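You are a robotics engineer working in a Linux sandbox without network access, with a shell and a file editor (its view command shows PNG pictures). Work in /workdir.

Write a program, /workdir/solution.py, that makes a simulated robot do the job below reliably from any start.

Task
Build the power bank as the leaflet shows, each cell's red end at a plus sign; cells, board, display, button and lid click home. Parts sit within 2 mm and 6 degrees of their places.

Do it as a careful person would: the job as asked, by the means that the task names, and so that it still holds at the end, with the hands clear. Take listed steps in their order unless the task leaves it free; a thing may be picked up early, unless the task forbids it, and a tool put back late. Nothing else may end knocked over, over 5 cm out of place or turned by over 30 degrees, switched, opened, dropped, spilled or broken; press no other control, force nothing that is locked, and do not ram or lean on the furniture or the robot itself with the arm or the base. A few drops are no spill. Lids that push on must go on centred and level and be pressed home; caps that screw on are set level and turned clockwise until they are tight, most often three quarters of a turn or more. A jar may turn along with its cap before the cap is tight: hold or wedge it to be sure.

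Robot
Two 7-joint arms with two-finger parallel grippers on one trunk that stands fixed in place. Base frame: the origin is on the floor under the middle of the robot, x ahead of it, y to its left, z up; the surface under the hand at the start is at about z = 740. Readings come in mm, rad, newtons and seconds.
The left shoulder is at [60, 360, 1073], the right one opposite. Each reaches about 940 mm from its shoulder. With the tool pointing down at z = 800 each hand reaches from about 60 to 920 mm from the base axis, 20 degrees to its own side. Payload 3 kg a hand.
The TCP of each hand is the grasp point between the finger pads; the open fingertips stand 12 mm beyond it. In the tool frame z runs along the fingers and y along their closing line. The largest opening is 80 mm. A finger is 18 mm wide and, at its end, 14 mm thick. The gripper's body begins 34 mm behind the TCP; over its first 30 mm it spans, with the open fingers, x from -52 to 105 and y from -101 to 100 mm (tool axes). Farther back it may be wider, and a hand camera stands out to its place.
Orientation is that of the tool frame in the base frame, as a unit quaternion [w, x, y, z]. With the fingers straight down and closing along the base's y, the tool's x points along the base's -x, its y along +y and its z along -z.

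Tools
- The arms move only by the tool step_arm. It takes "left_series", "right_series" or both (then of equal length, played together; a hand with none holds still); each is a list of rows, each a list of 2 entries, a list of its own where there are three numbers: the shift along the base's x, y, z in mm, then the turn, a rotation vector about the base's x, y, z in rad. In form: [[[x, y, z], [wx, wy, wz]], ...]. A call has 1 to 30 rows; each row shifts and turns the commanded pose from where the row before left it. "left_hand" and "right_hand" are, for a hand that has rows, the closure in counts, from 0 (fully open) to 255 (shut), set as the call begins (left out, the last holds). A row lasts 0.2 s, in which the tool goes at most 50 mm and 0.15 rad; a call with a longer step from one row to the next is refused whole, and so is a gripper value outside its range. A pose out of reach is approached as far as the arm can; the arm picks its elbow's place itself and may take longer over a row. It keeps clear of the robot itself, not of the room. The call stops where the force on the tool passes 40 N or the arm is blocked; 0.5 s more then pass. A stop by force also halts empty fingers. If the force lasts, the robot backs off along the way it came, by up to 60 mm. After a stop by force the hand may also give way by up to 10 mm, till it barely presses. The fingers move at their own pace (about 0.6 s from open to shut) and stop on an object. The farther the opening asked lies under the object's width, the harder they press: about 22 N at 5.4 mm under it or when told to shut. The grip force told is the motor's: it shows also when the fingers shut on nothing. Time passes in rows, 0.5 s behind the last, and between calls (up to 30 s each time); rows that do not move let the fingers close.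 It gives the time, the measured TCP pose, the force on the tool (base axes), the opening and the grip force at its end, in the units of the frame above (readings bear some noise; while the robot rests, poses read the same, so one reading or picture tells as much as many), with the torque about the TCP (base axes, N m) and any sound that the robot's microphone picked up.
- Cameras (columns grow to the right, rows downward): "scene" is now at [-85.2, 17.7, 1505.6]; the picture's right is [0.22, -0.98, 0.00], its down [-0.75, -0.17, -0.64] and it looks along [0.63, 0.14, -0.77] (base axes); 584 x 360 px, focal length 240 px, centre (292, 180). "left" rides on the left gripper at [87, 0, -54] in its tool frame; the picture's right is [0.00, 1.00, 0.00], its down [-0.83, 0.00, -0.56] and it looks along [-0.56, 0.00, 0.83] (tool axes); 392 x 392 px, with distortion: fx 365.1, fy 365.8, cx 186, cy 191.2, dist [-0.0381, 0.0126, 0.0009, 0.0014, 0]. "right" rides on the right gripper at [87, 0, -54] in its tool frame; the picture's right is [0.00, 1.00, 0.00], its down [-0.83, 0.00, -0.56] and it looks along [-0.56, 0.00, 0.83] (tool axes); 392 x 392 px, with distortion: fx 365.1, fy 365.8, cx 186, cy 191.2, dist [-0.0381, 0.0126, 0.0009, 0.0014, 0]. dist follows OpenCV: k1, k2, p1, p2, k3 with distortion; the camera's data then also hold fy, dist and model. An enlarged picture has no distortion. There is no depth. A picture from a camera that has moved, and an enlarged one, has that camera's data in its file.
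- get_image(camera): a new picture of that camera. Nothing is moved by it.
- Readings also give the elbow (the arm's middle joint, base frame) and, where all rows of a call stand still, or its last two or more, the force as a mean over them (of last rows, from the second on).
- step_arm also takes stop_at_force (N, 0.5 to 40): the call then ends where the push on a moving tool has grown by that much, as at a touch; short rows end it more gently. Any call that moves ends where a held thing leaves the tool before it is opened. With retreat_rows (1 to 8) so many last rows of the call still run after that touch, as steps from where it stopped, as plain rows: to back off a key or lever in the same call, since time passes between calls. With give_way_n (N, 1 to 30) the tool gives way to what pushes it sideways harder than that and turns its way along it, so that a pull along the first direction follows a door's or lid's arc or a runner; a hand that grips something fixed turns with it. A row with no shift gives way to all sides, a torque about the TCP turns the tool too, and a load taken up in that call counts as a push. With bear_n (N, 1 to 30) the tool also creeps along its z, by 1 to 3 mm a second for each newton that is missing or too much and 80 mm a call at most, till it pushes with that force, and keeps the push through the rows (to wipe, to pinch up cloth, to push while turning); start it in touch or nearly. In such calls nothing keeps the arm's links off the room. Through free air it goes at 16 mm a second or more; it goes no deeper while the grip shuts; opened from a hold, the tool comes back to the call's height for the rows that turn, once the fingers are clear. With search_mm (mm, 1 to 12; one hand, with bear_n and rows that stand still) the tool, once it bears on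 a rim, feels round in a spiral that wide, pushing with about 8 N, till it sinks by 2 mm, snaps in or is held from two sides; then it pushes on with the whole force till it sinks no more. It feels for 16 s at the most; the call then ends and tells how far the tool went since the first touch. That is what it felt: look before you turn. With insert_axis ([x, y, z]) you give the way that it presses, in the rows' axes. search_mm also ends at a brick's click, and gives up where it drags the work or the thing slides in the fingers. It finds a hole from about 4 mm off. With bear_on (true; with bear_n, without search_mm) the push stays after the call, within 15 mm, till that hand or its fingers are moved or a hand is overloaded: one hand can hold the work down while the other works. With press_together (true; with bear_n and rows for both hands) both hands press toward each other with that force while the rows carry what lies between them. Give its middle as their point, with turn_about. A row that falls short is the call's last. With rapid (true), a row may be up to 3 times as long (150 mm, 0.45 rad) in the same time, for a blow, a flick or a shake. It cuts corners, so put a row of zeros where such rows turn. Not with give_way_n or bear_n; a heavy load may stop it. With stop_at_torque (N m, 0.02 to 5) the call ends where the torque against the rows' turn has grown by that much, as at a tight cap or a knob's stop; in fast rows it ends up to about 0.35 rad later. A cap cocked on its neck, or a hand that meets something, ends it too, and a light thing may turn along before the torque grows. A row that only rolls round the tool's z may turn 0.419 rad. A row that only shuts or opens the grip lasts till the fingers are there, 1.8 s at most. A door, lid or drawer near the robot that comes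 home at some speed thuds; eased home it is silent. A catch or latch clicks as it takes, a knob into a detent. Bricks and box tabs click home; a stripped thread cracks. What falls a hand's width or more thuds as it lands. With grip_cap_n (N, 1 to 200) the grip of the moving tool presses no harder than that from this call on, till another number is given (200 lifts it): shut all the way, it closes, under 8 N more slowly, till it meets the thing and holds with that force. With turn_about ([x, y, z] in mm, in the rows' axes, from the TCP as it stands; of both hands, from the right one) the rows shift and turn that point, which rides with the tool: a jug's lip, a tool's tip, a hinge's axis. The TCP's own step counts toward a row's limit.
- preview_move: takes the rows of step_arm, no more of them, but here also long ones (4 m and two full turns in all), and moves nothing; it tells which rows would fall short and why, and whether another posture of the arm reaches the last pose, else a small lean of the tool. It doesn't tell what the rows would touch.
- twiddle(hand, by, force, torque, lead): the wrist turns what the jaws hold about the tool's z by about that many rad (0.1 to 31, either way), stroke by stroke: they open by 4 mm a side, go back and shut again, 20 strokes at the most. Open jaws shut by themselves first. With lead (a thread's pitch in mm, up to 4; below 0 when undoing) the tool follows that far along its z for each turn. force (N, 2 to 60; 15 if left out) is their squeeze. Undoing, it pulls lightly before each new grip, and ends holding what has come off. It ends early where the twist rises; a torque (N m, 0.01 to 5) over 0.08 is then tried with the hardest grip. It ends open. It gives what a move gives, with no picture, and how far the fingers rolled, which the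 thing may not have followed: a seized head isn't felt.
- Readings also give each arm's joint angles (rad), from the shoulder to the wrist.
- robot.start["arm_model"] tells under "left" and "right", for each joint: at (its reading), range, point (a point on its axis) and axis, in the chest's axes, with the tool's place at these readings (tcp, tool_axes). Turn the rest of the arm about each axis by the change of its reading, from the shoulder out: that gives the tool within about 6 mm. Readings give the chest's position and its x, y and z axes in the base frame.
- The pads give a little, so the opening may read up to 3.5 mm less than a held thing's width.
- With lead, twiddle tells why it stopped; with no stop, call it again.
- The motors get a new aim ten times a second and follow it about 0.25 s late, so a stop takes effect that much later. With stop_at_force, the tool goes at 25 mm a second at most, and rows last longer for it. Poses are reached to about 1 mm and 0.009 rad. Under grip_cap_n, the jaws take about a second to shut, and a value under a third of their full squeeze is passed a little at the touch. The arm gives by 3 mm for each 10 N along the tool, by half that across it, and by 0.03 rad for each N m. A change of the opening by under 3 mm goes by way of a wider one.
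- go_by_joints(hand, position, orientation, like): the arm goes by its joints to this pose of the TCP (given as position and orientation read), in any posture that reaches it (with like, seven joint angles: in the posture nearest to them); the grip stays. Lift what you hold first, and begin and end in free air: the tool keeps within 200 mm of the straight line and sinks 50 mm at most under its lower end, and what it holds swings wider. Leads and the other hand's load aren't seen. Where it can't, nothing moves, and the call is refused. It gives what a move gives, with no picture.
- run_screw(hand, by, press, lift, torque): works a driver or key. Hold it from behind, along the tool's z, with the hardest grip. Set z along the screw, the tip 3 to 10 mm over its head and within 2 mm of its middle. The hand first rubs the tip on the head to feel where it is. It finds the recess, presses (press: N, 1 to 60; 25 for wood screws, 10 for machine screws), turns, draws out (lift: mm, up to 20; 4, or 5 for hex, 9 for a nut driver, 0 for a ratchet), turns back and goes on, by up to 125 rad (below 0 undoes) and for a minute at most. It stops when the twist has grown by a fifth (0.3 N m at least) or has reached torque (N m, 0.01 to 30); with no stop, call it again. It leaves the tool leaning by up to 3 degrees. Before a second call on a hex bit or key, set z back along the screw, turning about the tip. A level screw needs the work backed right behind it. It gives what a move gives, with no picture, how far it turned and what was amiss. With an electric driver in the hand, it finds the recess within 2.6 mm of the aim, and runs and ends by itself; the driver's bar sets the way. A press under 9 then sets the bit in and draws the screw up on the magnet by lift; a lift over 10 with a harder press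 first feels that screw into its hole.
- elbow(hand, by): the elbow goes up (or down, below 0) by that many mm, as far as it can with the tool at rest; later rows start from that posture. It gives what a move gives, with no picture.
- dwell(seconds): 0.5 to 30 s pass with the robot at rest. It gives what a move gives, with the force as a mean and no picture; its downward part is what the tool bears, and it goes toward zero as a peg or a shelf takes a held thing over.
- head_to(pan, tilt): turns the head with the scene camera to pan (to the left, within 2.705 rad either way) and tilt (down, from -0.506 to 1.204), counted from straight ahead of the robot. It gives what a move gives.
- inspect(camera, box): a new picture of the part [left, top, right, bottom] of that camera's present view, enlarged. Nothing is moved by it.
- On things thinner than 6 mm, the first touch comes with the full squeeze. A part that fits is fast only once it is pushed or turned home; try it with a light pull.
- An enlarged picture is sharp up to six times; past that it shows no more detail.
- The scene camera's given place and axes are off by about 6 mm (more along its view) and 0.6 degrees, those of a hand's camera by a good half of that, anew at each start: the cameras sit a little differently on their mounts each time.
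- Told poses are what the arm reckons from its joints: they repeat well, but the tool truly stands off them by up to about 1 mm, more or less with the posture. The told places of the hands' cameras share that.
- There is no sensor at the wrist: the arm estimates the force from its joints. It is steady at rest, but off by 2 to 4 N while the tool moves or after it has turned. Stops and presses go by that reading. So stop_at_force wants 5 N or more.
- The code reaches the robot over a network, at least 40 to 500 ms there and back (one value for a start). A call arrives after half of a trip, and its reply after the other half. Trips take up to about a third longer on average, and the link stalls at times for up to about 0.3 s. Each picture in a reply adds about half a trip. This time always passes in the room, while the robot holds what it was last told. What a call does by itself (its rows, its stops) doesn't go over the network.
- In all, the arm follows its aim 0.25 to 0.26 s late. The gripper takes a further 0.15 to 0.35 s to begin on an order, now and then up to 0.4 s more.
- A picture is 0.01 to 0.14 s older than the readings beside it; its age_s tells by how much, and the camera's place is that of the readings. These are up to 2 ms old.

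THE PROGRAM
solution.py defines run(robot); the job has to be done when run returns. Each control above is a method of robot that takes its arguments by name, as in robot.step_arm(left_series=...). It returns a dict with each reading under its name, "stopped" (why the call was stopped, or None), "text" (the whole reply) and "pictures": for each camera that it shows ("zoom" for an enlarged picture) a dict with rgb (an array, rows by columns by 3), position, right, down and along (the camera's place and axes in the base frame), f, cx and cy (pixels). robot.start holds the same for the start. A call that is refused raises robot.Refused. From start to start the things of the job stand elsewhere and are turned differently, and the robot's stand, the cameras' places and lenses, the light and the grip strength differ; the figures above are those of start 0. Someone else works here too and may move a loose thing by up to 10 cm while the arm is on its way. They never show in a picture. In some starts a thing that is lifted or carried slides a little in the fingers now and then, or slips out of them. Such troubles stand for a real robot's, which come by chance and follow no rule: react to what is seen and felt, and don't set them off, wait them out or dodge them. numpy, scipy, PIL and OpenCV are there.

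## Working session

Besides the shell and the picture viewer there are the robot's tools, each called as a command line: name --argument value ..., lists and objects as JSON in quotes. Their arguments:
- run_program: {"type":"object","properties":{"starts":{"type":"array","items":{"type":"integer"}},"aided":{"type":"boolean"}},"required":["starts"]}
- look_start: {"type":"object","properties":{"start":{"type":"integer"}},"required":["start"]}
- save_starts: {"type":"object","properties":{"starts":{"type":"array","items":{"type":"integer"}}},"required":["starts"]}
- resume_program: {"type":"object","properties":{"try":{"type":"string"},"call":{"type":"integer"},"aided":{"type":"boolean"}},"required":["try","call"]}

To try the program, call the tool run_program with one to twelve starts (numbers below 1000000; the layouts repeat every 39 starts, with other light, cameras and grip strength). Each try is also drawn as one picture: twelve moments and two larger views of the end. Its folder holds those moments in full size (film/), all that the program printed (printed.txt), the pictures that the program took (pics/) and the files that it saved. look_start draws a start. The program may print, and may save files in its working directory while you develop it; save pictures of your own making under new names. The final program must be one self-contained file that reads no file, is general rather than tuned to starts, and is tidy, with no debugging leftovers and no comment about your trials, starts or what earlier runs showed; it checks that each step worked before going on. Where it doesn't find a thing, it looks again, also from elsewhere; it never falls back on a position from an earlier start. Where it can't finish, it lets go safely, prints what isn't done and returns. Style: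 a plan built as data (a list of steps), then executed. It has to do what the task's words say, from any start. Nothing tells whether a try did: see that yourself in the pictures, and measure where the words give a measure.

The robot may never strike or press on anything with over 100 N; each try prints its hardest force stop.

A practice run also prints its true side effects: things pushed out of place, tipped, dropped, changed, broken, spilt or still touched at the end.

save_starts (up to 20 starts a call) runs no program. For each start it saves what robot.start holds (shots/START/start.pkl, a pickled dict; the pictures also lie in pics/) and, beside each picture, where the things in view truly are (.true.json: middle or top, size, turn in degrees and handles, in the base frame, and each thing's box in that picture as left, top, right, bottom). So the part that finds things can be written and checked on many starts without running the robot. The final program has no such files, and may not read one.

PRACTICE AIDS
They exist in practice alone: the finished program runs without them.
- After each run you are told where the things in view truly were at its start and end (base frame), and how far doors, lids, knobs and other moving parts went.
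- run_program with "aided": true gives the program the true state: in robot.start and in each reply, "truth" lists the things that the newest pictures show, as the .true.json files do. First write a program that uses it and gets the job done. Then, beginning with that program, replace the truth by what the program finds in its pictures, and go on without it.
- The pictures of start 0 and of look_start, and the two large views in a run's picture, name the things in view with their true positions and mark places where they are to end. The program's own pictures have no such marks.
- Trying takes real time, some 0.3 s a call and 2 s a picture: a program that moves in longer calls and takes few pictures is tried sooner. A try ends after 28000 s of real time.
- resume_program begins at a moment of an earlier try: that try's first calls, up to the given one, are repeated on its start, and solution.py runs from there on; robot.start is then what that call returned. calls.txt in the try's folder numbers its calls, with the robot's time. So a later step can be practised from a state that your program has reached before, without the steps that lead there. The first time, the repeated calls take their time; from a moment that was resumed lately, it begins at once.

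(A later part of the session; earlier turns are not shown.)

```bash
cd /workdir; python3 - <<'E'
import json
for s in range(39):
    d=json.load(open(f'shots/{s}/pics/000_scene.true.json'))
    print('---',s)
    for t in d['things']:
        if t['name'] in ('round loudspeaker','slim battery','vibration motor','small parts board','main board'): continue
        print('  ',t['name'],t['centre'],t['size'],t['yaw'],t['tilt'],t['foot_top_z'])
E
```

```text
--- 0
   power bank case [644.0, 148.0, 747.0] [184.0, 49.0, 15.0] 173.0 0 [740.0, 755.0]
   contact bridge [571.0, -90.0, 752.0] [4.0, 41.0, 17.0] -115.0 0 [744.0, 761.0]
   port plate [553.0, -128.0, 753.0] [5.0, 41.0, 19.0] -115.0 0 [744.0, 763.0]
   round cell [473.0, 328.0, 749.0] [65.0, 18.0, 18.0] 124.0 68 [737.0, 761.0]
   round cell [415.0, 346.0, 749.0] [65.0, 18.0, 18.0] -165.0 0 [740.0, 758.0]
   round cell [663.0, 264.0, 752.0] [65.0, 18.0, 18.0] -96.0 6 [740.0, 764.0]
   round cell [757.0, 325.0, 751.0] [65.0, 18.0, 18.0] 179.0 4 [740.0, 763.0]
   charging board [467.0, 205.0, 760.0] [26.0, 38.0, 13.0] 152.0 0 [754.0, 767.0]
   power bank lid [456.0, 197.0, 747.0] [184.0, 49.0, 14.0] -99.0 0 [740.0, 754.0]
   cell board [626.0, 329.0, 746.0] [100.0, 220.0, 12.0] -96.0 0 [740.0, 752.0]
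   fittings board [490.0, -98.0, 745.0] [130.0, 220.0, 11.0] -115.0 0 [740.0, 751.0]
--- 1
   power bank case [725.0, 120.0, 747.0] [184.0, 49.0, 15.0] 121.0 0 [740.0, 755.0]
   contact bridge [771.0, -43.0, 752.0] [4.0, 41.0, 17.0] -91.0 0 [744.0, 761.0]
   port plate [770.0, -85.0, 753.0] [5.0, 41.0, 19.0] -91.0 0 [744.0, 763.0]
   torch plate [770.0, -127.0, 753.0] [5.0, 41.0, 19.0] -91.0 0 [744.0, 763.0]
   round cell [642.0, 463.0, 749.0] [65.0, 18.0, 18.0] 89.0 0 [740.0, 758.0]
   round cell [656.0, 314.0, 753.0] [65.0, 18.0, 18.0] 86.0 22 [741.0, 765.0]
   round cell [744.0, 460.0, 749.0] [65.0, 18.0, 18.0] 41.0 0 [740.0, 758.0]
   round cell [829.0, 375.0, 752.0] [65.0, 18.0, 18.0] 165.0 5 [740.0, 764.0]
   charging board [549.0, -74.0, 747.0] [26.0, 38.0, 13.0] -76.0 0 [740.0, 753.0]
   charge display [695.0, -114.0, 754.0] [14.0, 21.0, 5.0] -91.0 0 [751.0, 756.0]
   button cap [628.0, -83.0, 756.0] [10.0, 10.0, 10.0] -91.0 0 [751.0, 761.0]
   power bank lid [573.0, 114.0, 747.0] [184.0, 49.0, 14.0] -62.0 0 [740.0, 754.0]
   fittings board [700.0, -84.0, 745.0] [130.0, 220.0, 11.0] -91.0 0 [740.0, 751.0]
   torch lamp [688.0, -302.0, 754.0] [6.0, 13.0, 5.0] -90.0 0 [751.0, 756.0]
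   earpiece [688.0, -340.0, 753.0] [6.0, 14.0, 3.0] -90.0 0 [751.0, 754.0]
--- 2
   power bank case [731.0, 84.0, 747.0] [184.0, 49.0, 15.0] 55.0 0 [740.0, 755.0]
   contact bridge [680.0, -93.0, 752.0] [4.0, 41.0, 17.0] -90.0 0 [744.0, 761.0]
   port plate [680.0, -135.0, 753.0] [5.0, 41.0, 19.0] -90.0 0 [744.0, 763.0]
   torch plate [680.0, -177.0, 753.0] [5.0, 41.0, 19.0] -90.0 0 [744.0, 763.0]
   round cell [453.0, 188.0, 749.0] [65.0, 18.0, 18.0] -101.0 0 [740.0, 758.0]
   round cell [541.0, 408.0, 749.0] [65.0, 18.0, 18.0] 63.0 0 [740.0, 758.0]
   round cell [587.0, 190.0, 749.0] [65.0, 18.0, 18.0] 145.0 0 [740.0, 758.0]
   round cell [801.0, 321.0, 749.0] [65.0, 18.0, 18.0] 47.0 0 [740.0, 758.0]
   charging board [534.0, -243.0, 747.0] [26.0, 38.0, 13.0] -61.0 0 [740.0, 753.0]
   charge display [605.0, -165.0, 754.0] [14.0, 21.0, 5.0] -90.0 0 [751.0, 756.0]
   button cap [538.0, -135.0, 756.0] [10.0, 10.0, 10.0] -90.0 0 [751.0, 761.0]
   power bank lid [576.0, 52.0, 747.0] [184.0, 49.0, 14.0] 114.0 0 [740.0, 754.0]
   cell board [610.0, 300.0, 746.0] [100.0, 220.0, 12.0] -90.0 0 [740.0, 752.0]
   fittings board [610.0, -135.0, 745.0] [130.0, 220.0, 11.0] -90.0 0 [740.0, 751.0]
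   torch lamp [588.0, -352.0, 754.0] [6.0, 13.0, 5.0] -90.0 0 [751.0, 756.0]
--- 3
   power bank case [704.0, 17.0, 747.0] [184.0, 49.0, 15.0] 106.0 0 [740.0, 755.0]
   contact bridge [680.0, -143.0, 752.0] [4.0, 41.0, 17.0] -90.0 0 [744.0, 761.0]
   port plate [680.0, -185.0, 753.0] [5.0, 41.0, 19.0] -90.0 0 [744.0, 763.0]
   torch plate [680.0, -227.0, 753.0] [5.0, 41.0, 19.0] -90.0 0 [744.0, 763.0]
   round cell [446.0, 170.0, 749.0] [65.0, 18.0, 18.0] -108.0 0 [740.0, 758.0]
   round cell [599.0, 396.0, 749.0] [65.0, 18.0, 18.0] 167.0 0 [740.0, 758.0]
   round cell [576.0, 329.0, 749.0] [65.0, 18.0, 18.0] -160.0 0 [740.0, 758.0]
   round cell [661.0, 163.0, 751.0] [65.0, 18.0, 18.0] 52.0 7 [739.0, 764.0]
   charging board [663.0, -303.0, 747.0] [26.0, 38.0, 13.0] -55.0 0 [740.0, 753.0]
   charge display [605.0, -215.0, 754.0] [14.0, 21.0, 5.0] -90.0 0 [751.0, 756.0]
   power bank lid [529.0, 21.0, 747.0] [184.0, 49.0, 14.0] -57.0 0 [740.0, 754.0]
   cell board [605.0, 210.0, 746.0] [100.0, 220.0, 12.0] -72.0 0 [740.0, 752.0]
   fittings board [610.0, -185.0, 745.0] [130.0, 220.0, 11.0] -90.0 0 [740.0, 751.0]
   torch lamp [588.0, -402.0, 754.0] [6.0, 13.0, 5.0] -90.0 0 [751.0, 756.0]
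--- 4
   power bank case [753.0, -54.0, 747.0] [184.0, 49.0, 15.0] -73.0 0 [740.0, 755.0]
   contact bridge [622.0, -159.0, 752.0] [4.0, 41.0, 17.0] -92.0 0 [744.0, 761.0]
   port plate [621.0, -201.0, 753.0] [5.0, 41.0, 19.0] -92.0 0 [744.0, 763.0]
   torch plate [620.0, -243.0, 753.0] [5.0, 41.0, 19.0] -92.0 0 [744.0, 763.0]
   round cell [576.0, 154.0, 753.0] [65.0, 18.0, 18.0] 10.0 0 [744.0, 762.0]
   round cell [638.0, 295.0, 749.0] [65.0, 18.0, 18.0] -25.0 0 [740.0, 758.0]
   round cell [635.0, 200.0, 753.0] [65.0, 18.0, 18.0] -90.0 0 [744.0, 762.0]
   round cell [635.0, 47.0, 749.0] [65.0, 18.0, 18.0] 176.0 0 [740.0, 758.0]
   charging board [645.0, -342.0, 747.0] [26.0, 38.0, 13.0] -166.0 0 [740.0, 753.0]
   charge display [545.0, -228.0, 754.0] [14.0, 21.0, 5.0] -92.0 0 [751.0, 756.0]
   button cap [479.0, -196.0, 756.0] [10.0, 10.0, 10.0] -92.0 0 [751.0, 761.0]
   power bank lid [473.0, -11.0, 747.0] [184.0, 49.0, 14.0] -129.0 0 [740.0, 754.0]
   torch lamp [588.0, -452.0, 754.0] [6.0, 13.0, 5.0] -90.0 0 [751.0, 756.0]
   fittings board [551.0, -199.0, 745.0] [130.0, 220.0, 11.0] -92.0 0 [740.0, 751.0]
--- 5
   power bank case [724.0, 62.0, 747.0] [184.0, 49.0, 15.0] 103.0 0 [740.0, 755.0]
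   contact bridge [748.0, -111.0, 752.0] [4.0, 41.0, 17.0] -70.0 0 [744.0, 761.0]
   port plate [762.0, -151.0, 753.0] [5.0, 41.0, 19.0] -70.0 0 [744.0, 763.0]
   torch plate [776.0, -190.0, 753.0] [5.0, 41.0, 19.0] -70.0 0 [744.0, 763.0]
   round cell [555.0, 330.0, 753.0] [65.0, 18.0, 18.0] 85.0 0 [744.0, 762.0]
   round cell [691.0, 206.0, 749.0] [65.0, 18.0, 18.0] -26.0 0 [740.0, 758.0]
   round cell [837.0, 384.0, 749.0] [65.0, 18.0, 18.0] -45.0 0 [740.0, 758.0]
   round cell [806.0, 167.0, 749.0] [65.0, 18.0, 18.0] -91.0 0 [740.0, 758.0]
   charging board [615.0, 95.0, 747.0] [26.0, 38.0, 13.0] -120.0 0 [740.0, 753.0]
   charge display [702.0, -204.0, 754.0] [14.0, 21.0, 5.0] -70.0 0 [751.0, 756.0]
   button cap [629.0, -199.0, 756.0] [10.0, 10.0, 10.0] -70.0 0 [751.0, 761.0]
   power bank lid [523.0, -51.0, 747.0] [184.0, 49.0, 14.0] 85.0 0 [740.0, 754.0]
   fittings board [696.0, -174.0, 745.0] [130.0, 220.0, 11.0] -70.0 0 [740.0, 751.0]
   torch lamp [638.0, -352.0, 754.0] [6.0, 13.0, 5.0] -90.0 0 [751.0, 756.0]
--- 6
   power bank case [491.0, -37.0, 747.0] [184.0, 49.0, 15.0] -93.0 0 [740.0, 755.0]
   contact bridge [771.0, -127.0, 752.0] [4.0, 41.0, 17.0] -78.0 0 [744.0, 761.0]
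   port plate [779.0, -168.0, 753.0] [5.0, 41.0, 19.0] -78.0 0 [744.0, 763.0]
   torch plate [788.0, -209.0, 753.0] [5.0, 41.0, 19.0] -78.0 0 [744.0, 763.0]
   round cell [507.0, 146.0, 749.0] [65.0, 18.0, 18.0] -79.0 0 [740.0, 758.0]
   round cell [577.0, 186.0, 749.0] [65.0, 18.0, 18.0] -4.0 0 [740.0, 758.0]
   round cell [620.0, 373.0, 753.0] [65.0, 18.0, 18.0] 119.0 7 [740.0, 766.0]
   round cell [793.0, 162.0, 749.0] [65.0, 18.0, 18.0] -154.0 0 [740.0, 758.0]
   charging board [637.0, -134.0, 751.0] [26.0, 38.0, 13.0] -33.0 0 [744.0, 757.0]
   charge display [712.0, -213.0, 754.0] [14.0, 21.0, 5.0] -78.0 0 [751.0, 756.0]
   button cap [640.0, -198.0, 756.0] [10.0, 10.0, 10.0] -78.0 0 [751.0, 761.0]
   power bank lid [685.0, 49.0, 747.0] [184.0, 49.0, 14.0] 109.0 0 [740.0, 754.0]
   torch lamp [638.0, -352.0, 754.0] [6.0, 13.0, 5.0] -90.0 0 [751.0, 756.0]
   earpiece [638.0, -390.0, 753.0] [6.0, 14.0, 3.0] -90.0 0 [751.0, 754.0]
--- 7
   power bank case [638.0, 9.0, 747.0] [184.0, 49.0, 15.0] 36.0 0 [740.0, 755.0]
   contact bridge [664.0, -228.0, 752.0] [4.0, 41.0, 17.0] -85.0 0 [744.0, 761.0]
   port plate [667.0, -270.0, 753.0] [5.0, 41.0, 19.0] -85.0 0 [744.0, 763.0]
   torch plate [671.0, -312.0, 753.0] [5.0, 41.0, 19.0] -85.0 0 [744.0, 763.0]
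   round cell [444.0, 192.0, 753.0] [65.0, 18.0, 18.0] -5.0 0 [744.0, 762.0]
   round cell [431.0, 67.0, 749.0] [65.0, 18.0, 18.0] -162.0 0 [740.0, 758.0]
   round cell [573.0, 217.0, 753.0] [65.0, 18.0, 18.0] -100.0 0 [744.0, 762.0]
   round cell [722.0, 149.0, 749.0] [65.0, 18.0, 18.0] -80.0 77 [738.0, 760.0]
   charging board [376.0, -69.0, 747.0] [26.0, 38.0, 13.0] -41.0 0 [740.0, 753.0]
   charge display [595.0, -306.0, 754.0] [14.0, 21.0, 5.0] -85.0 0 [751.0, 756.0]
   power bank lid [505.0, -61.0, 747.0] [184.0, 49.0, 14.0] 88.0 0 [740.0, 754.0]
   fittings board [598.0, -275.0, 745.0] [130.0, 220.0, 11.0] -85.0 0 [740.0, 751.0]
   cell board [548.0, 221.0, 746.0] [100.0, 220.0, 12.0] -100.0 0 [740.0, 752.0]
--- 8
   power bank case [621.0, 55.0, 747.0] [184.0, 49.0, 15.0] -92.0 0 [740.0, 755.0]
   contact bridge [653.0, -174.0, 752.0] [4.0, 41.0, 17.0] -109.0 0 [744.0, 761.0]
   port plate [640.0, -213.0, 753.0] [5.0, 41.0, 19.0] -109.0 0 [744.0, 763.0]
   torch plate [626.0, -253.0, 753.0] [5.0, 41.0, 19.0] -109.0 0 [744.0, 763.0]
   round cell [467.0, 306.0, 753.0] [65.0, 18.0, 18.0] 47.0 0 [744.0, 762.0]
   round cell [514.0, 126.0, 749.0] [65.0, 18.0, 18.0] 136.0 0 [740.0, 758.0]
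   round cell [598.0, 356.0, 752.0] [65.0, 18.0, 18.0] -74.0 6 [740.0, 764.0]
   round cell [802.0, 176.0, 749.0] [65.0, 18.0, 18.0] 54.0 0 [740.0, 758.0]
   charging board [773.0, 71.0, 747.0] [26.0, 38.0, 13.0] -22.0 0 [740.0, 753.0]
   charge display [559.0, -217.0, 754.0] [14.0, 21.0, 5.0] -109.0 0 [751.0, 756.0]
   power bank lid [703.0, 76.0, 747.0] [184.0, 49.0, 14.0] -85.0 0 [740.0, 754.0]
   torch lamp [588.0, -402.0, 754.0] [6.0, 13.0, 5.0] -90.0 0 [751.0, 756.0]
   earpiece [588.0, -440.0, 753.0] [6.0, 14.0, 3.0] -90.0 0 [751.0, 754.0]
--- 9
   power bank case [761.0, 5.0, 747.0] [184.0, 49.0, 15.0] 173.0 0 [740.0, 755.0]
   contact bridge [790.0, -160.0, 752.0] [4.0, 41.0, 17.0] -70.0 0 [744.0, 761.0]
   port plate [804.0, -200.0, 753.0] [5.0, 41.0, 19.0] -70.0 0 [744.0, 763.0]
   torch plate [819.0, -239.0, 753.0] [5.0, 41.0, 19.0] -70.0 0 [744.0, 763.0]
   round cell [630.0, 232.0, 753.0] [65.0, 18.0, 18.0] -81.0 0 [744.0, 762.0]
   round cell [686.0, 314.0, 753.0] [65.0, 18.0, 18.0] 86.0 0 [744.0, 762.0]
   round cell [754.0, 260.0, 753.0] [65.0, 18.0, 18.0] -97.0 0 [744.0, 762.0]
   round cell [776.0, 150.0, 749.0] [65.0, 18.0, 18.0] 22.0 0 [740.0, 758.0]
   charging board [497.0, 19.0, 747.0] [26.0, 38.0, 13.0] 16.0 0 [740.0, 753.0]
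   charge display [744.0, -253.0, 754.0] [14.0, 21.0, 5.0] -70.0 0 [751.0, 756.0]
   button cap [671.0, -248.0, 756.0] [10.0, 10.0, 10.0] -70.0 0 [751.0, 761.0]
   power bank lid [582.0, 48.0, 747.0] [184.0, 49.0, 14.0] 100.0 0 [740.0, 754.0]
   torch lamp [638.0, -402.0, 754.0] [6.0, 13.0, 5.0] -90.0 0 [751.0, 756.0]
   earpiece [638.0, -440.0, 753.0] [6.0, 14.0, 3.0] -90.0 0 [751.0, 754.0]
--- 10
   power bank case [773.0, 88.0, 747.0] [184.0, 49.0, 15.0] -61.0 0 [740.0, 755.0]
   contact bridge [729.0, -57.0, 752.0] [4.0, 41.0, 17.0] -66.0 0 [744.0, 761.0]
   port plate [746.0, -96.0, 753.0] [5.0, 41.0, 19.0] -66.0 0 [744.0, 763.0]
   torch plate [763.0, -134.0, 753.0] [5.0, 41.0, 19.0] -66.0 0 [744.0, 763.0]
   round cell [612.0, 382.0, 753.0] [65.0, 18.0, 18.0] 98.0 18 [742.0, 764.0]
   round cell [663.0, 372.0, 753.0] [65.0, 18.0, 18.0] -82.0 0 [744.0, 762.0]
   round cell [729.0, 306.0, 751.0] [65.0, 18.0, 18.0] 99.0 4 [740.0, 763.0]
   round cell [810.0, 227.0, 749.0] [65.0, 18.0, 18.0] -152.0 0 [740.0, 758.0]
   charging board [652.0, 274.0, 747.0] [26.0, 38.0, 13.0] -169.0 0 [740.0, 753.0]
   charge display [690.0, -153.0, 754.0] [14.0, 21.0, 5.0] -66.0 0 [751.0, 756.0]
   button cap [616.0, -153.0, 756.0] [10.0, 10.0, 10.0] -66.0 0 [751.0, 761.0]
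   power bank lid [557.0, 89.0, 747.0] [184.0, 49.0, 14.0] 149.0 0 [740.0, 754.0]
   torch lamp [638.0, -302.0, 754.0] [6.0, 13.0, 5.0] -90.0 0 [751.0, 756.0]
   fittings board [682.0, -124.0, 745.0] [130.0, 220.0, 11.0] -66.0 0 [740.0, 751.0]
--- 11
   power bank case [800.0, 127.0, 747.0] [184.0, 49.0, 15.0] -75.0 0 [740.0, 755.0]
   contact bridge [759.0, -27.0, 752.0] [4.0, 41.0, 17.0] -88.0 0 [744.0, 761.0]
   port plate [761.0, -69.0, 753.0] [5.0, 41.0, 19.0] -88.0 0 [744.0, 763.0]
   torch plate [762.0, -111.0, 753.0] [5.0, 41.0, 19.0] -88.0 0 [744.0, 763.0]
   round cell [548.0, 289.0, 752.0] [65.0, 18.0, 18.0] 75.0 5 [740.0, 764.0]
   round cell [611.0, 229.0, 749.0] [65.0, 18.0, 18.0] 62.0 0 [740.0, 758.0]
   round cell [719.0, 237.0, 749.0] [65.0, 18.0, 18.0] -101.0 0 [740.0, 758.0]
   round cell [708.0, 453.0, 751.0] [65.0, 18.0, 18.0] -136.0 7 [739.0, 763.0]
   charging board [539.0, 201.0, 747.0] [26.0, 38.0, 13.0] 140.0 0 [740.0, 753.0]
   charge display [687.0, -101.0, 754.0] [14.0, 21.0, 5.0] -88.0 0 [751.0, 756.0]
   button cap [619.0, -73.0, 756.0] [10.0, 10.0, 10.0] -88.0 0 [751.0, 761.0]
   power bank lid [540.0, 96.0, 747.0] [184.0, 49.0, 14.0] -143.0 0 [740.0, 754.0]
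   cell board [648.0, 374.0, 746.0] [100.0, 220.0, 12.0] -78.0 0 [740.0, 752.0]
   torch lamp [638.0, -302.0, 754.0] [6.0, 13.0, 5.0] -90.0 0 [751.0, 756.0]
   fittings board [691.0, -71.0, 745.0] [130.0, 220.0, 11.0] -88.0 0 [740.0, 751.0]
--- 12
   power bank case [791.0, 79.0, 747.0] [184.0, 49.0, 15.0] 127.0 0 [740.0, 755.0]
   contact bridge [771.0, -69.0, 752.0] [4.0, 41.0, 17.0] -55.0 0 [744.0, 761.0]
   port plate [795.0, -103.0, 753.0] [5.0, 41.0, 19.0] -55.0 0 [744.0, 763.0]
   torch plate [819.0, -138.0, 753.0] [5.0, 41.0, 19.0] -55.0 0 [744.0, 763.0]
   round cell [592.0, 317.0, 753.0] [65.0, 18.0, 18.0] -83.0 0 [744.0, 762.0]
   round cell [642.0, 322.0, 753.0] [65.0, 18.0, 18.0] -83.0 0 [744.0, 762.0]
   round cell [692.0, 328.0, 753.0] [65.0, 18.0, 18.0] -83.0 0 [744.0, 762.0]
   round cell [860.0, 298.0, 749.0] [65.0, 18.0, 18.0] -55.0 0 [740.0, 758.0]
   charging board [560.0, -133.0, 747.0] [26.0, 38.0, 13.0] 133.0 0 [740.0, 753.0]
   charge display [751.0, -171.0, 754.0] [14.0, 21.0, 5.0] -55.0 0 [751.0, 756.0]
   button cap [679.0, -185.0, 756.0] [10.0, 10.0, 10.0] -55.0 0 [751.0, 761.0]
   power bank lid [604.0, 101.0, 747.0] [184.0, 49.0, 14.0] 38.0 0 [740.0, 754.0]
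   cell board [667.0, 325.0, 746.0] [100.0, 220.0, 12.0] -83.0 0 [740.0, 752.0]
   torch lamp [688.0, -352.0, 754.0] [6.0, 13.0, 5.0] -90.0 0 [751.0, 756.0]
   earpiece [688.0, -390.0, 753.0] [6.0, 14.0, 3.0] -90.0 0 [751.0, 754.0]
--- 13
   power bank case [628.0, -27.0, 747.0] [184.0, 49.0, 15.0] -3.0 0 [740.0, 755.0]
   contact bridge [732.0, -190.0, 752.0] [4.0, 41.0, 17.0] -94.0 0 [744.0, 761.0]
   port plate [730.0, -232.0, 753.0] [5.0, 41.0, 19.0] -94.0 0 [744.0, 763.0]
   torch plate [727.0, -274.0, 753.0] [5.0, 41.0, 19.0] -94.0 0 [744.0, 763.0]
   round cell [508.0, 250.0, 753.0] [65.0, 18.0, 18.0] -89.0 0 [744.0, 762.0]
   round cell [558.0, 252.0, 753.0] [65.0, 18.0, 18.0] -89.0 0 [744.0, 762.0]
< truncated lines 203-392 >
...0, 220.0, 11.0] -86.0 0 [740.0, 751.0]
   torch lamp [588.0, -452.0, 754.0] [6.0, 13.0, 5.0] -90.0 0 [751.0, 756.0]
--- 26
   power bank case [559.0, 49.0, 747.0] [184.0, 49.0, 15.0] 15.0 0 [740.0, 755.0]
   contact bridge [592.0, -165.0, 752.0] [4.0, 41.0, 17.0] -106.0 0 [744.0, 761.0]
   port plate [581.0, -205.0, 753.0] [5.0, 41.0, 19.0] -106.0 0 [744.0, 763.0]
   torch plate [569.0, -245.0, 753.0] [5.0, 41.0, 19.0] -106.0 0 [744.0, 763.0]
   round cell [471.0, 201.0, 753.0] [65.0, 18.0, 18.0] 22.0 0 [744.0, 762.0]
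   round cell [613.0, 362.0, 749.0] [65.0, 18.0, 18.0] -172.0 1 [740.0, 758.0]
   round cell [632.0, 329.0, 749.0] [65.0, 18.0, 18.0] -27.0 148 [737.0, 762.0]
   round cell [713.0, 109.0, 749.0] [65.0, 18.0, 18.0] -95.0 0 [740.0, 758.0]
   charging board [594.0, -52.0, 747.0] [26.0, 38.0, 13.0] -54.0 0 [740.0, 753.0]
   power bank lid [739.0, -155.0, 747.0] [184.0, 49.0, 14.0] -86.0 0 [740.0, 754.0]
   cell board [560.0, 250.0, 746.0] [100.0, 220.0, 12.0] -90.0 0 [740.0, 752.0]
   fittings board [513.0, -186.0, 745.0] [130.0, 220.0, 11.0] -106.0 0 [740.0, 751.0]
   power bank leaflet [911.0, -38.0, 873.0] [420.0, 193.0, 265.0] -88.0 0 [740.0, 1005.0]
--- 27
   power bank case [714.0, -68.0, 747.0] [184.0, 49.0, 15.0] -60.0 0 [740.0, 755.0]
   contact bridge [735.0, -259.0, 752.0] [4.0, 41.0, 17.0] -110.0 0 [744.0, 761.0]
   port plate [721.0, -299.0, 753.0] [5.0, 41.0, 19.0] -110.0 0 [744.0, 763.0]
   torch plate [707.0, -338.0, 753.0] [5.0, 41.0, 19.0] -110.0 0 [744.0, 763.0]
   round cell [536.0, 220.0, 752.0] [65.0, 18.0, 18.0] 29.0 6 [740.0, 764.0]
   round cell [562.0, 304.0, 749.0] [65.0, 18.0, 18.0] -117.0 0 [740.0, 758.0]
   round cell [669.0, 259.0, 752.0] [65.0, 18.0, 18.0] -95.0 6 [740.0, 764.0]
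   round cell [787.0, 303.0, 749.0] [65.0, 18.0, 18.0] -153.0 0 [740.0, 758.0]
   charging board [511.0, -138.0, 747.0] [26.0, 38.0, 13.0] 54.0 0 [740.0, 753.0]
   charge display [640.0, -302.0, 754.0] [14.0, 21.0, 5.0] -110.0 0 [751.0, 756.0]
   button cap [587.0, -251.0, 756.0] [10.0, 10.0, 10.0] -110.0 0 [751.0, 761.0]
   power bank lid [558.0, -15.0, 747.0] [184.0, 49.0, 14.0] -97.0 0 [740.0, 754.0]
   cell board [660.0, 200.0, 746.0] [100.0, 220.0, 12.0] -90.0 0 [740.0, 752.0]
   fittings board [655.0, -275.0, 745.0] [130.0, 220.0, 11.0] -110.0 0 [740.0, 751.0]
   torch lamp [638.0, -452.0, 754.0] [6.0, 13.0, 5.0] -90.0 0 [751.0, 756.0]
--- 28
   power bank case [603.0, 51.0, 747.0] [184.0, 49.0, 15.0] -39.0 0 [740.0, 755.0]
   contact bridge [680.0, -93.0, 752.0] [4.0, 41.0, 17.0] -90.0 0 [744.0, 761.0]
   port plate [680.0, -135.0, 753.0] [5.0, 41.0, 19.0] -90.0 0 [744.0, 763.0]
   torch plate [680.0, -177.0, 753.0] [5.0, 41.0, 19.0] -90.0 0 [744.0, 763.0]
   round cell [620.0, 243.0, 752.0] [65.0, 18.0, 18.0] 54.0 6 [740.0, 764.0]
   round cell [662.0, 218.0, 752.0] [65.0, 18.0, 18.0] -98.0 6 [740.0, 764.0]
   round cell [540.0, 370.0, 749.0] [65.0, 18.0, 18.0] -149.0 0 [740.0, 758.0]
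   round cell [699.0, 138.0, 749.0] [65.0, 18.0, 18.0] -75.0 101 [739.0, 760.0]
   charging board [719.0, -242.0, 747.0] [26.0, 38.0, 13.0] 3.0 0 [740.0, 753.0]
   charge display [605.0, -165.0, 754.0] [14.0, 21.0, 5.0] -90.0 0 [751.0, 756.0]
   power bank lid [467.0, 38.0, 747.0] [184.0, 49.0, 14.0] -88.0 0 [740.0, 754.0]
   fittings board [610.0, -135.0, 745.0] [130.0, 220.0, 11.0] -90.0 0 [740.0, 751.0]
   torch lamp [588.0, -352.0, 754.0] [6.0, 13.0, 5.0] -90.0 0 [751.0, 756.0]
--- 29
   power bank case [831.0, -57.0, 747.0] [184.0, 49.0, 15.0] 93.0 0 [740.0, 755.0]
   contact bridge [808.0, -191.0, 752.0] [4.0, 41.0, 17.0] -88.0 0 [744.0, 761.0]
   port plate [809.0, -233.0, 753.0] [5.0, 41.0, 19.0] -88.0 0 [744.0, 763.0]
   torch plate [811.0, -275.0, 753.0] [5.0, 41.0, 19.0] -88.0 0 [744.0, 763.0]
   round cell [631.0, 115.0, 749.0] [65.0, 18.0, 18.0] -158.0 15 [738.0, 760.0]
   round cell [666.0, 308.0, 751.0] [65.0, 18.0, 18.0] 119.0 5 [740.0, 763.0]
   round cell [795.0, 384.0, 749.0] [65.0, 18.0, 18.0] -86.0 0 [740.0, 758.0]
   round cell [769.0, 178.0, 752.0] [65.0, 18.0, 18.0] 76.0 5 [740.0, 763.0]
   charging board [716.0, -48.0, 747.0] [26.0, 38.0, 13.0] 7.0 0 [740.0, 753.0]
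   charge display [736.0, -266.0, 754.0] [14.0, 21.0, 5.0] -88.0 0 [751.0, 756.0]
   button cap [667.0, -239.0, 756.0] [10.0, 10.0, 10.0] -88.0 0 [751.0, 761.0]
   power bank lid [604.0, -18.0, 747.0] [184.0, 49.0, 14.0] -53.0 0 [740.0, 754.0]
   torch lamp [688.0, -402.0, 754.0] [6.0, 13.0, 5.0] -90.0 0 [751.0, 756.0]
   earpiece [688.0, -440.0, 753.0] [6.0, 14.0, 3.0] -90.0 0 [751.0, 754.0]
   microphone [688.0, -480.0, 753.0] [5.0, 12.0, 3.0] -90.0 0 [751.0, 754.0]
--- 30
   power bank case [588.0, -14.0, 747.0] [184.0, 49.0, 15.0] 0.0 0 [740.0, 755.0]
   contact bridge [629.0, -171.0, 752.0] [4.0, 41.0, 17.0] -81.0 0 [744.0, 761.0]
   port plate [635.0, -213.0, 753.0] [5.0, 41.0, 19.0] -81.0 0 [744.0, 763.0]
   torch plate [641.0, -254.0, 753.0] [5.0, 41.0, 19.0] -81.0 0 [744.0, 763.0]
   round cell [542.0, 237.0, 753.0] [65.0, 18.0, 18.0] 27.0 0 [744.0, 762.0]
   round cell [501.0, 392.0, 749.0] [65.0, 18.0, 18.0] -144.0 18 [738.0, 761.0]
   round cell [614.0, 254.0, 752.0] [65.0, 18.0, 18.0] 92.0 6 [740.0, 765.0]
   round cell [516.0, 76.0, 749.0] [65.0, 18.0, 18.0] -104.0 0 [740.0, 758.0]
   charging board [429.0, -74.0, 747.0] [26.0, 38.0, 13.0] 38.0 0 [740.0, 753.0]
   charge display [566.0, -254.0, 754.0] [14.0, 21.0, 5.0] -81.0 0 [751.0, 756.0]
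   power bank lid [433.0, 71.0, 747.0] [184.0, 49.0, 14.0] -87.0 0 [740.0, 754.0]
   torch lamp [538.0, -402.0, 754.0] [6.0, 13.0, 5.0] -90.0 0 [751.0, 756.0]
   cell board [569.0, 296.0, 746.0] [100.0, 220.0, 12.0] -66.0 0 [740.0, 752.0]
--- 31
   power bank case [593.0, 45.0, 747.0] [184.0, 49.0, 15.0] 79.0 0 [740.0, 755.0]
   contact bridge [639.0, -145.0, 752.0] [4.0, 41.0, 17.0] -80.0 0 [744.0, 761.0]
   port plate [646.0, -186.0, 753.0] [5.0, 41.0, 19.0] -80.0 0 [744.0, 763.0]
   torch plate [654.0, -227.0, 753.0] [5.0, 41.0, 19.0] -80.0 0 [744.0, 763.0]
   round cell [480.0, 242.0, 749.0] [65.0, 18.0, 18.0] -72.0 0 [740.0, 758.0]
   round cell [610.0, 228.0, 753.0] [65.0, 18.0, 18.0] -96.0 22 [741.0, 765.0]
   round cell [731.0, 61.0, 749.0] [65.0, 18.0, 18.0] -174.0 0 [740.0, 758.0]
   round cell [742.0, 151.0, 749.0] [65.0, 18.0, 18.0] -52.0 0 [740.0, 758.0]
   charging board [484.0, 29.0, 760.0] [26.0, 38.0, 13.0] 91.0 0 [754.0, 767.0]
   charge display [578.0, -229.0, 754.0] [14.0, 21.0, 5.0] -80.0 0 [751.0, 756.0]
   button cap [506.0, -211.0, 756.0] [10.0, 10.0, 10.0] -80.0 0 [751.0, 761.0]
   power bank lid [479.0, 6.0, 747.0] [184.0, 49.0, 14.0] -73.0 0 [740.0, 754.0]
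   cell board [610.0, 250.0, 746.0] [100.0, 220.0, 12.0] -90.0 0 [740.0, 752.0]
   fittings board [577.0, -198.0, 745.0] [130.0, 220.0, 11.0] -80.0 0 [740.0, 751.0]
   torch lamp [588.0, -402.0, 754.0] [6.0, 13.0, 5.0] -90.0 0 [751.0, 756.0]
--- 32
   power bank case [703.0, 12.0, 747.0] [184.0, 49.0, 15.0] 131.0 0 [740.0, 755.0]
   contact bridge [647.0, -206.0, 752.0] [4.0, 41.0, 17.0] -90.0 0 [744.0, 761.0]
   port plate [647.0, -248.0, 753.0] [5.0, 41.0, 19.0] -90.0 0 [744.0, 763.0]
   torch plate [648.0, -290.0, 753.0] [5.0, 41.0, 19.0] -90.0 0 [744.0, 763.0]
   round cell [609.0, 324.0, 749.0] [65.0, 18.0, 18.0] 146.0 157 [737.0, 761.0]
   round cell [635.0, 200.0, 753.0] [65.0, 18.0, 18.0] -90.0 0 [744.0, 762.0]
   round cell [677.0, 316.0, 749.0] [65.0, 18.0, 18.0] 1.0 0 [740.0, 758.0]
   round cell [821.0, 280.0, 749.0] [65.0, 18.0, 18.0] -90.0 0 [740.0, 758.0]
   charging board [836.0, 24.0, 747.0] [26.0, 38.0, 13.0] -2.0 0 [740.0, 753.0]
   charge display [572.0, -278.0, 754.0] [14.0, 21.0, 5.0] -90.0 0 [751.0, 756.0]
   button cap [505.0, -248.0, 756.0] [10.0, 10.0, 10.0] -90.0 0 [751.0, 761.0]
   power bank lid [523.0, -67.0, 747.0] [184.0, 49.0, 14.0] 60.0 0 [740.0, 754.0]
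   fittings board [577.0, -248.0, 745.0] [130.0, 220.0, 11.0] -90.0 0 [740.0, 751.0]
   cell board [660.0, 200.0, 746.0] [100.0, 220.0, 12.0] -90.0 0 [740.0, 752.0]
--- 33
   power bank case [670.0, 67.0, 747.0] [184.0, 49.0, 15.0] -170.0 0 [740.0, 755.0]
   contact bridge [624.0, -174.0, 752.0] [4.0, 41.0, 17.0] -85.0 0 [744.0, 761.0]
   port plate [628.0, -216.0, 753.0] [5.0, 41.0, 19.0] -85.0 0 [744.0, 763.0]
   torch plate [631.0, -258.0, 753.0] [5.0, 41.0, 19.0] -85.0 0 [744.0, 763.0]
   round cell [500.0, 281.0, 752.0] [65.0, 18.0, 18.0] -20.0 6 [740.0, 764.0]
   round cell [589.0, 175.0, 749.0] [65.0, 18.0, 18.0] 67.0 0 [740.0, 758.0]
   round cell [644.0, 306.0, 753.0] [65.0, 18.0, 18.0] -84.0 0 [744.0, 762.0]
   round cell [695.0, 156.0, 749.0] [65.0, 18.0, 18.0] 77.0 0 [740.0, 758.0]
   charging board [470.0, -79.0, 758.0] [26.0, 38.0, 13.0] -163.0 1 [751.0, 765.0]
   charge display [555.0, -252.0, 754.0] [14.0, 21.0, 5.0] -85.0 0 [751.0, 756.0]
   power bank lid [492.0, 11.0, 747.0] [184.0, 49.0, 14.0] 60.0 0 [740.0, 754.0]
   cell board [619.0, 304.0, 746.0] [100.0, 220.0, 12.0] -84.0 0 [740.0, 752.0]
   fittings board [558.0, -222.0, 745.0] [130.0, 220.0, 11.0] -85.0 0 [740.0, 751.0]
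   torch lamp [588.0, -402.0, 754.0] [6.0, 13.0, 5.0] -90.0 0 [751.0, 756.0]
   power bank leaflet [917.0, 133.0, 873.0] [420.0, 193.0, 265.0] -99.0 0 [740.0, 1005.0]
--- 34
   power bank case [655.0, 28.0, 747.0] [184.0, 49.0, 15.0] -67.0 0 [740.0, 755.0]
   contact bridge [669.0, -179.0, 752.0] [4.0, 41.0, 17.0] -94.0 0 [744.0, 761.0]
   port plate [666.0, -221.0, 753.0] [5.0, 41.0, 19.0] -94.0 0 [744.0, 763.0]
   torch plate [663.0, -263.0, 753.0] [5.0, 41.0, 19.0] -94.0 0 [744.0, 763.0]
   round cell [406.0, 298.0, 749.0] [65.0, 18.0, 18.0] -36.0 0 [740.0, 758.0]
   round cell [531.0, 185.0, 752.0] [65.0, 18.0, 18.0] 124.0 6 [740.0, 764.0]
   round cell [710.0, 320.0, 749.0] [65.0, 18.0, 18.0] -31.0 0 [740.0, 758.0]
   round cell [646.0, 190.0, 752.0] [65.0, 18.0, 18.0] 119.0 6 [740.0, 764.0]
   charging board [413.0, 113.0, 747.0] [26.0, 38.0, 13.0] 140.0 0 [740.0, 753.0]
   charge display [589.0, -246.0, 754.0] [14.0, 21.0, 5.0] -94.0 0 [751.0, 756.0]
   power bank lid [459.0, 46.0, 747.0] [184.0, 49.0, 14.0] 2.0 0 [740.0, 754.0]
   fittings board [596.0, -216.0, 745.0] [130.0, 220.0, 11.0] -94.0 0 [740.0, 751.0]
   cell board [560.0, 250.0, 746.0] [100.0, 220.0, 12.0] -90.0 0 [740.0, 752.0]
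--- 35
   power bank case [660.0, 13.0, 747.0] [184.0, 49.0, 15.0] -111.0 0 [740.0, 755.0]
   contact bridge [741.0, -244.0, 752.0] [4.0, 41.0, 17.0] -113.0 0 [744.0, 761.0]
   port plate [725.0, -283.0, 753.0] [5.0, 41.0, 19.0] -113.0 0 [744.0, 763.0]
   torch plate [709.0, -321.0, 753.0] [5.0, 41.0, 19.0] -113.0 0 [744.0, 763.0]
   round cell [506.0, 280.0, 749.0] [65.0, 18.0, 18.0] 166.0 0 [740.0, 758.0]
   round cell [779.0, 303.0, 749.0] [65.0, 18.0, 18.0] 149.0 0 [740.0, 758.0]
   round cell [718.0, 198.0, 753.0] [65.0, 18.0, 18.0] -89.0 0 [744.0, 762.0]
   round cell [829.0, 227.0, 751.0] [65.0, 18.0, 18.0] -149.0 4 [740.0, 762.0]
   charging board [608.0, -135.0, 747.0] [26.0, 38.0, 13.0] -20.0 0 [740.0, 753.0]
   charge display [644.0, -282.0, 754.0] [14.0, 21.0, 5.0] -113.0 0 [751.0, 756.0]
   button cap [594.0, -228.0, 756.0] [10.0, 10.0, 10.0] -113.0 0 [751.0, 761.0]
   power bank lid [478.0, -108.0, 747.0] [184.0, 49.0, 14.0] -81.0 0 [740.0, 754.0]
   cell board [693.0, 198.0, 746.0] [100.0, 220.0, 12.0] -89.0 0 [740.0, 752.0]
   fittings board [660.0, -256.0, 745.0] [130.0, 220.0, 11.0] -113.0 0 [740.0, 751.0]
   torch lamp [638.0, -452.0, 754.0] [6.0, 13.0, 5.0] -90.0 0 [751.0, 756.0]
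--- 36
   power bank case [695.0, -15.0, 747.0] [184.0, 49.0, 15.0] -82.0 0 [740.0, 755.0]
   contact bridge [763.0, -177.0, 752.0] [4.0, 41.0, 17.0] -86.0 0 [744.0, 761.0]
   port plate [766.0, -219.0, 753.0] [5.0, 41.0, 19.0] -86.0 0 [744.0, 763.0]
   torch plate [769.0, -261.0, 753.0] [5.0, 41.0, 19.0] -86.0 0 [744.0, 763.0]
   round cell [459.0, 312.0, 749.0] [65.0, 18.0, 18.0] 129.0 112 [737.0, 761.0]
   round cell [599.0, 281.0, 753.0] [65.0, 18.0, 18.0] -88.0 0 [744.0, 762.0]
   round cell [635.0, 208.0, 751.0] [65.0, 18.0, 18.0] 98.0 4 [740.0, 763.0]
   round cell [711.0, 157.0, 749.0] [65.0, 18.0, 18.0] 13.0 0 [740.0, 758.0]
   charging board [468.0, -99.0, 747.0] [26.0, 38.0, 13.0] -115.0 0 [740.0, 753.0]
   charge display [693.0, -254.0, 754.0] [14.0, 21.0, 5.0] -86.0 0 [751.0, 756.0]
   button cap [624.0, -229.0, 756.0] [10.0, 10.0, 10.0] -86.0 0 [751.0, 761.0]
   power bank lid [584.0, 61.0, 747.0] [184.0, 49.0, 14.0] 84.0 0 [740.0, 754.0]
   cell board [624.0, 282.0, 746.0] [100.0, 220.0, 12.0] -88.0 0 [740.0, 752.0]
   torch lamp [638.0, -402.0, 754.0] [6.0, 13.0, 5.0] -90.0 0 [751.0, 756.0]
   fittings board [696.0, -224.0, 745.0] [130.0, 220.0, 11.0] -86.0 0 [740.0, 751.0]
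--- 37
   power bank case [704.0, -48.0, 747.0] [184.0, 49.0, 15.0] 179.0 0 [740.0, 755.0]
   contact bridge [769.0, -207.0, 752.0] [4.0, 41.0, 17.0] -87.0 0 [744.0, 761.0]
   port plate [771.0, -249.0, 753.0] [5.0, 41.0, 19.0] -87.0 0 [744.0, 763.0]
   torch plate [774.0, -291.0, 753.0] [5.0, 41.0, 19.0] -87.0 0 [744.0, 763.0]
   round cell [675.0, 12.0, 749.0] [65.0, 18.0, 18.0] -171.0 0 [740.0, 758.0]
   round cell [586.0, 274.0, 751.0] [65.0, 18.0, 18.0] -91.0 4 [740.0, 763.0]
   round cell [665.0, 305.0, 749.0] [65.0, 18.0, 18.0] 177.0 0 [740.0, 758.0]
   round cell [744.0, 261.0, 749.0] [65.0, 18.0, 18.0] 133.0 0 [740.0, 758.0]
   charging board [534.0, 4.0, 758.0] [26.0, 38.0, 13.0] 22.0 0 [751.0, 765.0]
   charge display [698.0, -283.0, 754.0] [14.0, 21.0, 5.0] -87.0 0 [751.0, 756.0]
   button cap [630.0, -257.0, 756.0] [10.0, 10.0, 10.0] -87.0 0 [751.0, 761.0]
   power bank lid [515.0, -52.0, 747.0] [184.0, 49.0, 14.0] 63.0 0 [740.0, 754.0]
   torch lamp [588.0, -452.0, 754.0] [6.0, 13.0, 5.0] -90.0 0 [751.0, 756.0]
   earpiece [588.0, -490.0, 753.0] [6.0, 14.0, 3.0] -90.0 0 [751.0, 754.0]
--- 38
   power bank case [716.0, 86.0, 747.0] [184.0, 49.0, 15.0] -64.0 0 [740.0, 755.0]
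   contact bridge [712.0, -158.0, 752.0] [4.0, 41.0, 17.0] -67.0 0 [744.0, 761.0]
   port plate [729.0, -197.0, 753.0] [5.0, 41.0, 19.0] -67.0 0 [744.0, 763.0]
   torch plate [745.0, -235.0, 753.0] [5.0, 41.0, 19.0] -67.0 0 [744.0, 763.0]
   round cell [434.0, 265.0, 751.0] [65.0, 18.0, 18.0] 139.0 6 [739.0, 763.0]
   round cell [522.0, 339.0, 749.0] [65.0, 18.0, 18.0] 175.0 158 [737.0, 761.0]
   round cell [494.0, 135.0, 749.0] [65.0, 18.0, 18.0] -46.0 0 [740.0, 758.0]
   round cell [716.0, 231.0, 749.0] [65.0, 18.0, 18.0] 132.0 0 [740.0, 758.0]
   charging board [398.0, 30.0, 747.0] [26.0, 38.0, 13.0] 128.0 0 [740.0, 753.0]
   charge display [672.0, -254.0, 754.0] [14.0, 21.0, 5.0] -67.0 0 [751.0, 756.0]
   button cap [598.0, -253.0, 756.0] [10.0, 10.0, 10.0] -67.0 0 [751.0, 761.0]
   power bank lid [542.0, -3.0, 747.0] [184.0, 49.0, 14.0] 32.0 0 [740.0, 754.0]
   torch lamp [538.0, -402.0, 754.0] [6.0, 13.0, 5.0] -90.0 0 [751.0, 756.0]
   earpiece [538.0, -440.0, 753.0] [6.0, 14.0, 3.0] -90.0 0 [751.0, 754.0]
```

```bash
cd /workdir; cat > solution.py <<'E'
import numpy as np
from PIL import Image
def run(robot):
    r=robot.inspect(camera='scene',box=[280,65,390,140])
    print(r['text'])
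    print({k:(v if k!='rgb' else v.shape) for k,v in r['pictures']['zoom'].items()})
    r=robot.inspect(camera='scene',box=[230,125,390,235])
    r=robot.step_arm(left_series=[[[0,-30,0],[0,0,0]]]*8,right_series=[[[0,-20,0],[0,0,0]]]*8)
    print(r['text'], r['pictures'].keys())
    r=robot.get_image(camera='left')
    print(r['text'])
    r=robot.step_arm(left_series=[[[0,0,0],[0,-0.1,0]]]*4)
    r=robot.get_image(camera='left')
    for b in ([0,0,196,196],[196,0,392,196],[0,98,196,294],[196,98,392,294]):
        r=robot.inspect(camera='left',box=b)
        print({k:(v if k!='rgb' else v.shape) for k,v in r['pictures']['zoom'].items()})
E
```

```text
(no output)
```

run_program --starts '[0]'

```text
start 0: the program ran to its end; ended at 5 s after 10 calls; force stops 0; side effects: none; picture: runs/004_start0/film.png
truly, at the start (base frame, mm): power bank case middle [644.0, 148.0, 747.0], turned 173.0 degrees; contact bridge middle [571.0, -90.0, 752.0], turned -115.0 degrees; port plate middle [553.0, -128.0, 753.0], turned -115.0 degrees; round cell middle [473.0, 328.0, 749.0], turned 124.0 degrees; round cell middle [415.0, 346.0, 749.0], turned -165.0 degrees; round cell middle [663.0, 264.0, 752.0], turned -96.0 degrees; round cell middle [757.0, 325.0, 751.0], turned 179.0 degrees; charging board middle [467.0, 205.0, 760.0], turned 152.0 degrees; power bank lid middle [456.0, 197.0, 747.0], turned -99.0 degrees; round loudspeaker middle [588.0, -302.0, 754.0], turned -90.0 degrees; slim battery middle [648.0, -340.0, 754.0], turned -90.0 degrees; vibration motor middle [588.0, -340.0, 754.0], turned -90.0 degrees; small parts board middle [560.0, -340.0, 745.0], turned -90.0 degrees; cell board middle [626.0, 329.0, 746.0], turned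 -96.0 degrees; fittings board middle [490.0, -98.0, 745.0], turned -115.0 degrees; main board middle [475.0, -340.0, 752.0], turned -90.0 degrees
truly, at the end (base frame, mm): power bank case middle [644.0, 148.0, 747.0], turned 173.0 degrees; round cell middle [473.0, 328.0, 749.0], turned 124.0 degrees; round cell middle [415.0, 346.0, 749.0], turned -165.0 degrees; round cell middle [663.0, 264.0, 752.0], turned -96.0 degrees; round cell middle [757.0, 325.0, 751.0], turned 179.0 degrees; charging board middle [467.0, 205.0, 760.0], turned 152.0 degrees; power bank lid middle [456.0, 197.0, 747.0], turned -99.0 degrees; square camera middle [588.0, -380.0, 754.0], turned -90.0 degrees; slim battery middle [648.0, -340.0, 754.0], turned -90.0 degrees; vibration motor middle [588.0, -340.0, 754.0], turned -90.0 degrees; round loudspeaker middle [588.0, -302.0, 754.0], turned -90.0 degrees; small parts board middle [560.0, -340.0, 745.0], turned -90.0 degrees; main board middle [475.0, -340.0, 752.0], turned -90.0 degrees; back shell middle [475.0, -535.0, 745.0], turned -90.0 degrees; fittings board middle [490.0, -98.0, 745.0], turned -115.0 degrees; keypad phone leaflet middle [889.0, -540.0, 873.0], turned -90.0 degrees
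4.80 times; it has an f, cx and cy of its own
{'position': array([ -85.2,   17.7, 1505.6]), 'right': array([ 0.2194, -0.9756,  0.    ]), 'down': array([-0.7476, -0.1682, -0.6425]), 'along': array([ 0.6268,  0.141 , -0.7663]), 'f': 1153.4, 'cx': 85.6, 'cy': 552.0, 'age_s': 0.027, 'rgb': (360, 584, 3)}
time: 2.6
left_position: [543.3, 80.2, 1019.5]
left_orientation: [-0.001, -0.001, 1.0, 0.003]
left_contact_force: [-0.6, 0.3, -0.1]
left_wrist_torque: [0.08, -0.15, -0.19]
left_gripper_width: 80.0
left_grasp_force: 0.1
left_joint angles: [0.243, 0.091, 0.288, 2.096, -0.037, 0.962, 0.552]
left_elbow: [159.0, 310.9, 1379.9]
right_position: [625.7, -377.6, 984.1]
right_orientation: [0.001, 0.0, 1.0, 0.001]
right_contact_force: [0.1, 0.9, 0.8]
right_wrist_torque: [-0.05, 0.27, -0.11]
right_gripper_width: 80.0
right_grasp_force: 0.1
right_joint angles: [-0.003, 0.152, -0.03, 2.11, 0.009, 0.878, -0.038]
right_elbow: [190.0, -362.9, 1373.1]
left joints allow a turn about the tool's z of: [4.189, -1.396]
right joints allow a turn about the tool's z of: [2.094, -3.665]
chest position: [-0.1, 0.1, 1073.1]
chest axes: [[1.0, 0.0, 0.0], [0.0, 1.0, -0.0002], [0.0, 0.0002, 1.0]]
head pan, tilt: [0.222, 0.873] dict_keys([])
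taken
{'position': array([ 442.5,   80.1, 1035.1]), 'right': array([-0.0032,  1.    ,  0.0016]), 'down': array([5.430e-01, 4.000e-04, 8.397e-01]), 'along': array([ 0.8397,  0.0035, -0.543 ]), 'f': 715.6, 'cx': 372.3, 'cy': 382.1, 'age_s': 0.028, 'rgb': (392, 392, 3)}
{'position': array([ 442.6,   80. , 1035.1]), 'right': array([-0.0032,  1.    ,  0.0016]), 'down': array([5.433e-01, 4.000e-04, 8.396e-01]), 'along': array([ 0.8395,  0.0035, -0.5433]), 'f': 717.7, 'cx': -19.8, 'cy': 382.3, 'age_s': 0.029, 'rgb': (392, 392, 3)}
{'position': array([ 442.6,   80. , 1035.1]), 'right': array([-0.0032,  1.    ,  0.0016]), 'down': array([5.434e-01, 4.000e-04, 8.395e-01]), 'along': array([ 0.8395,  0.0035, -0.5434]), 'f': 720.5, 'cx': 372.1, 'cy': 186.7, 'age_s': 0.052, 'rgb': (392, 392, 3)}
{'position': array([ 442.6,   80. , 1035.1]), 'right': array([-0.0032,  1.    ,  0.0015]), 'down': array([5.434e-01, 5.000e-04, 8.394e-01]), 'along': array([ 0.8394,  0.0035, -0.5434]), 'f': 721.8, 'cx': -19.9, 'cy': 186.6, 'age_s': 0.052, 'rgb': (392, 392, 3)}
```

```bash
cd /workdir; ls runs/004_start0 runs/004_start0/pics; cat runs/004_start0/calls.txt
```

```text
runs/004_start0:
calls.txt
film
film.png
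pics
printed.txt
solution.py

runs/004_start0/pics:
000_left.json
000_left.png
000_right.json
000_right.png
000_scene.json
000_scene.png
001_zoom.json
001_zoom.png
002_zoom.json
002_zoom.png
004_left.json
004_left.png
006_left.json
006_left.png
007_zoom.json
007_zoom.png
008_zoom.json
008_zoom.png
009_zoom.json
009_zoom.png
010_zoom.json
010_zoom.png
1 0.1 s inspect
2 0.3 s inspect
3 2.6 s step_arm
4 2.7 s get_image
5 4.2 s step_arm
6 4.3 s get_image
7 4.5 s inspect
8 4.7 s inspect
9 4.9 s inspect
10 5.1 s inspect
```

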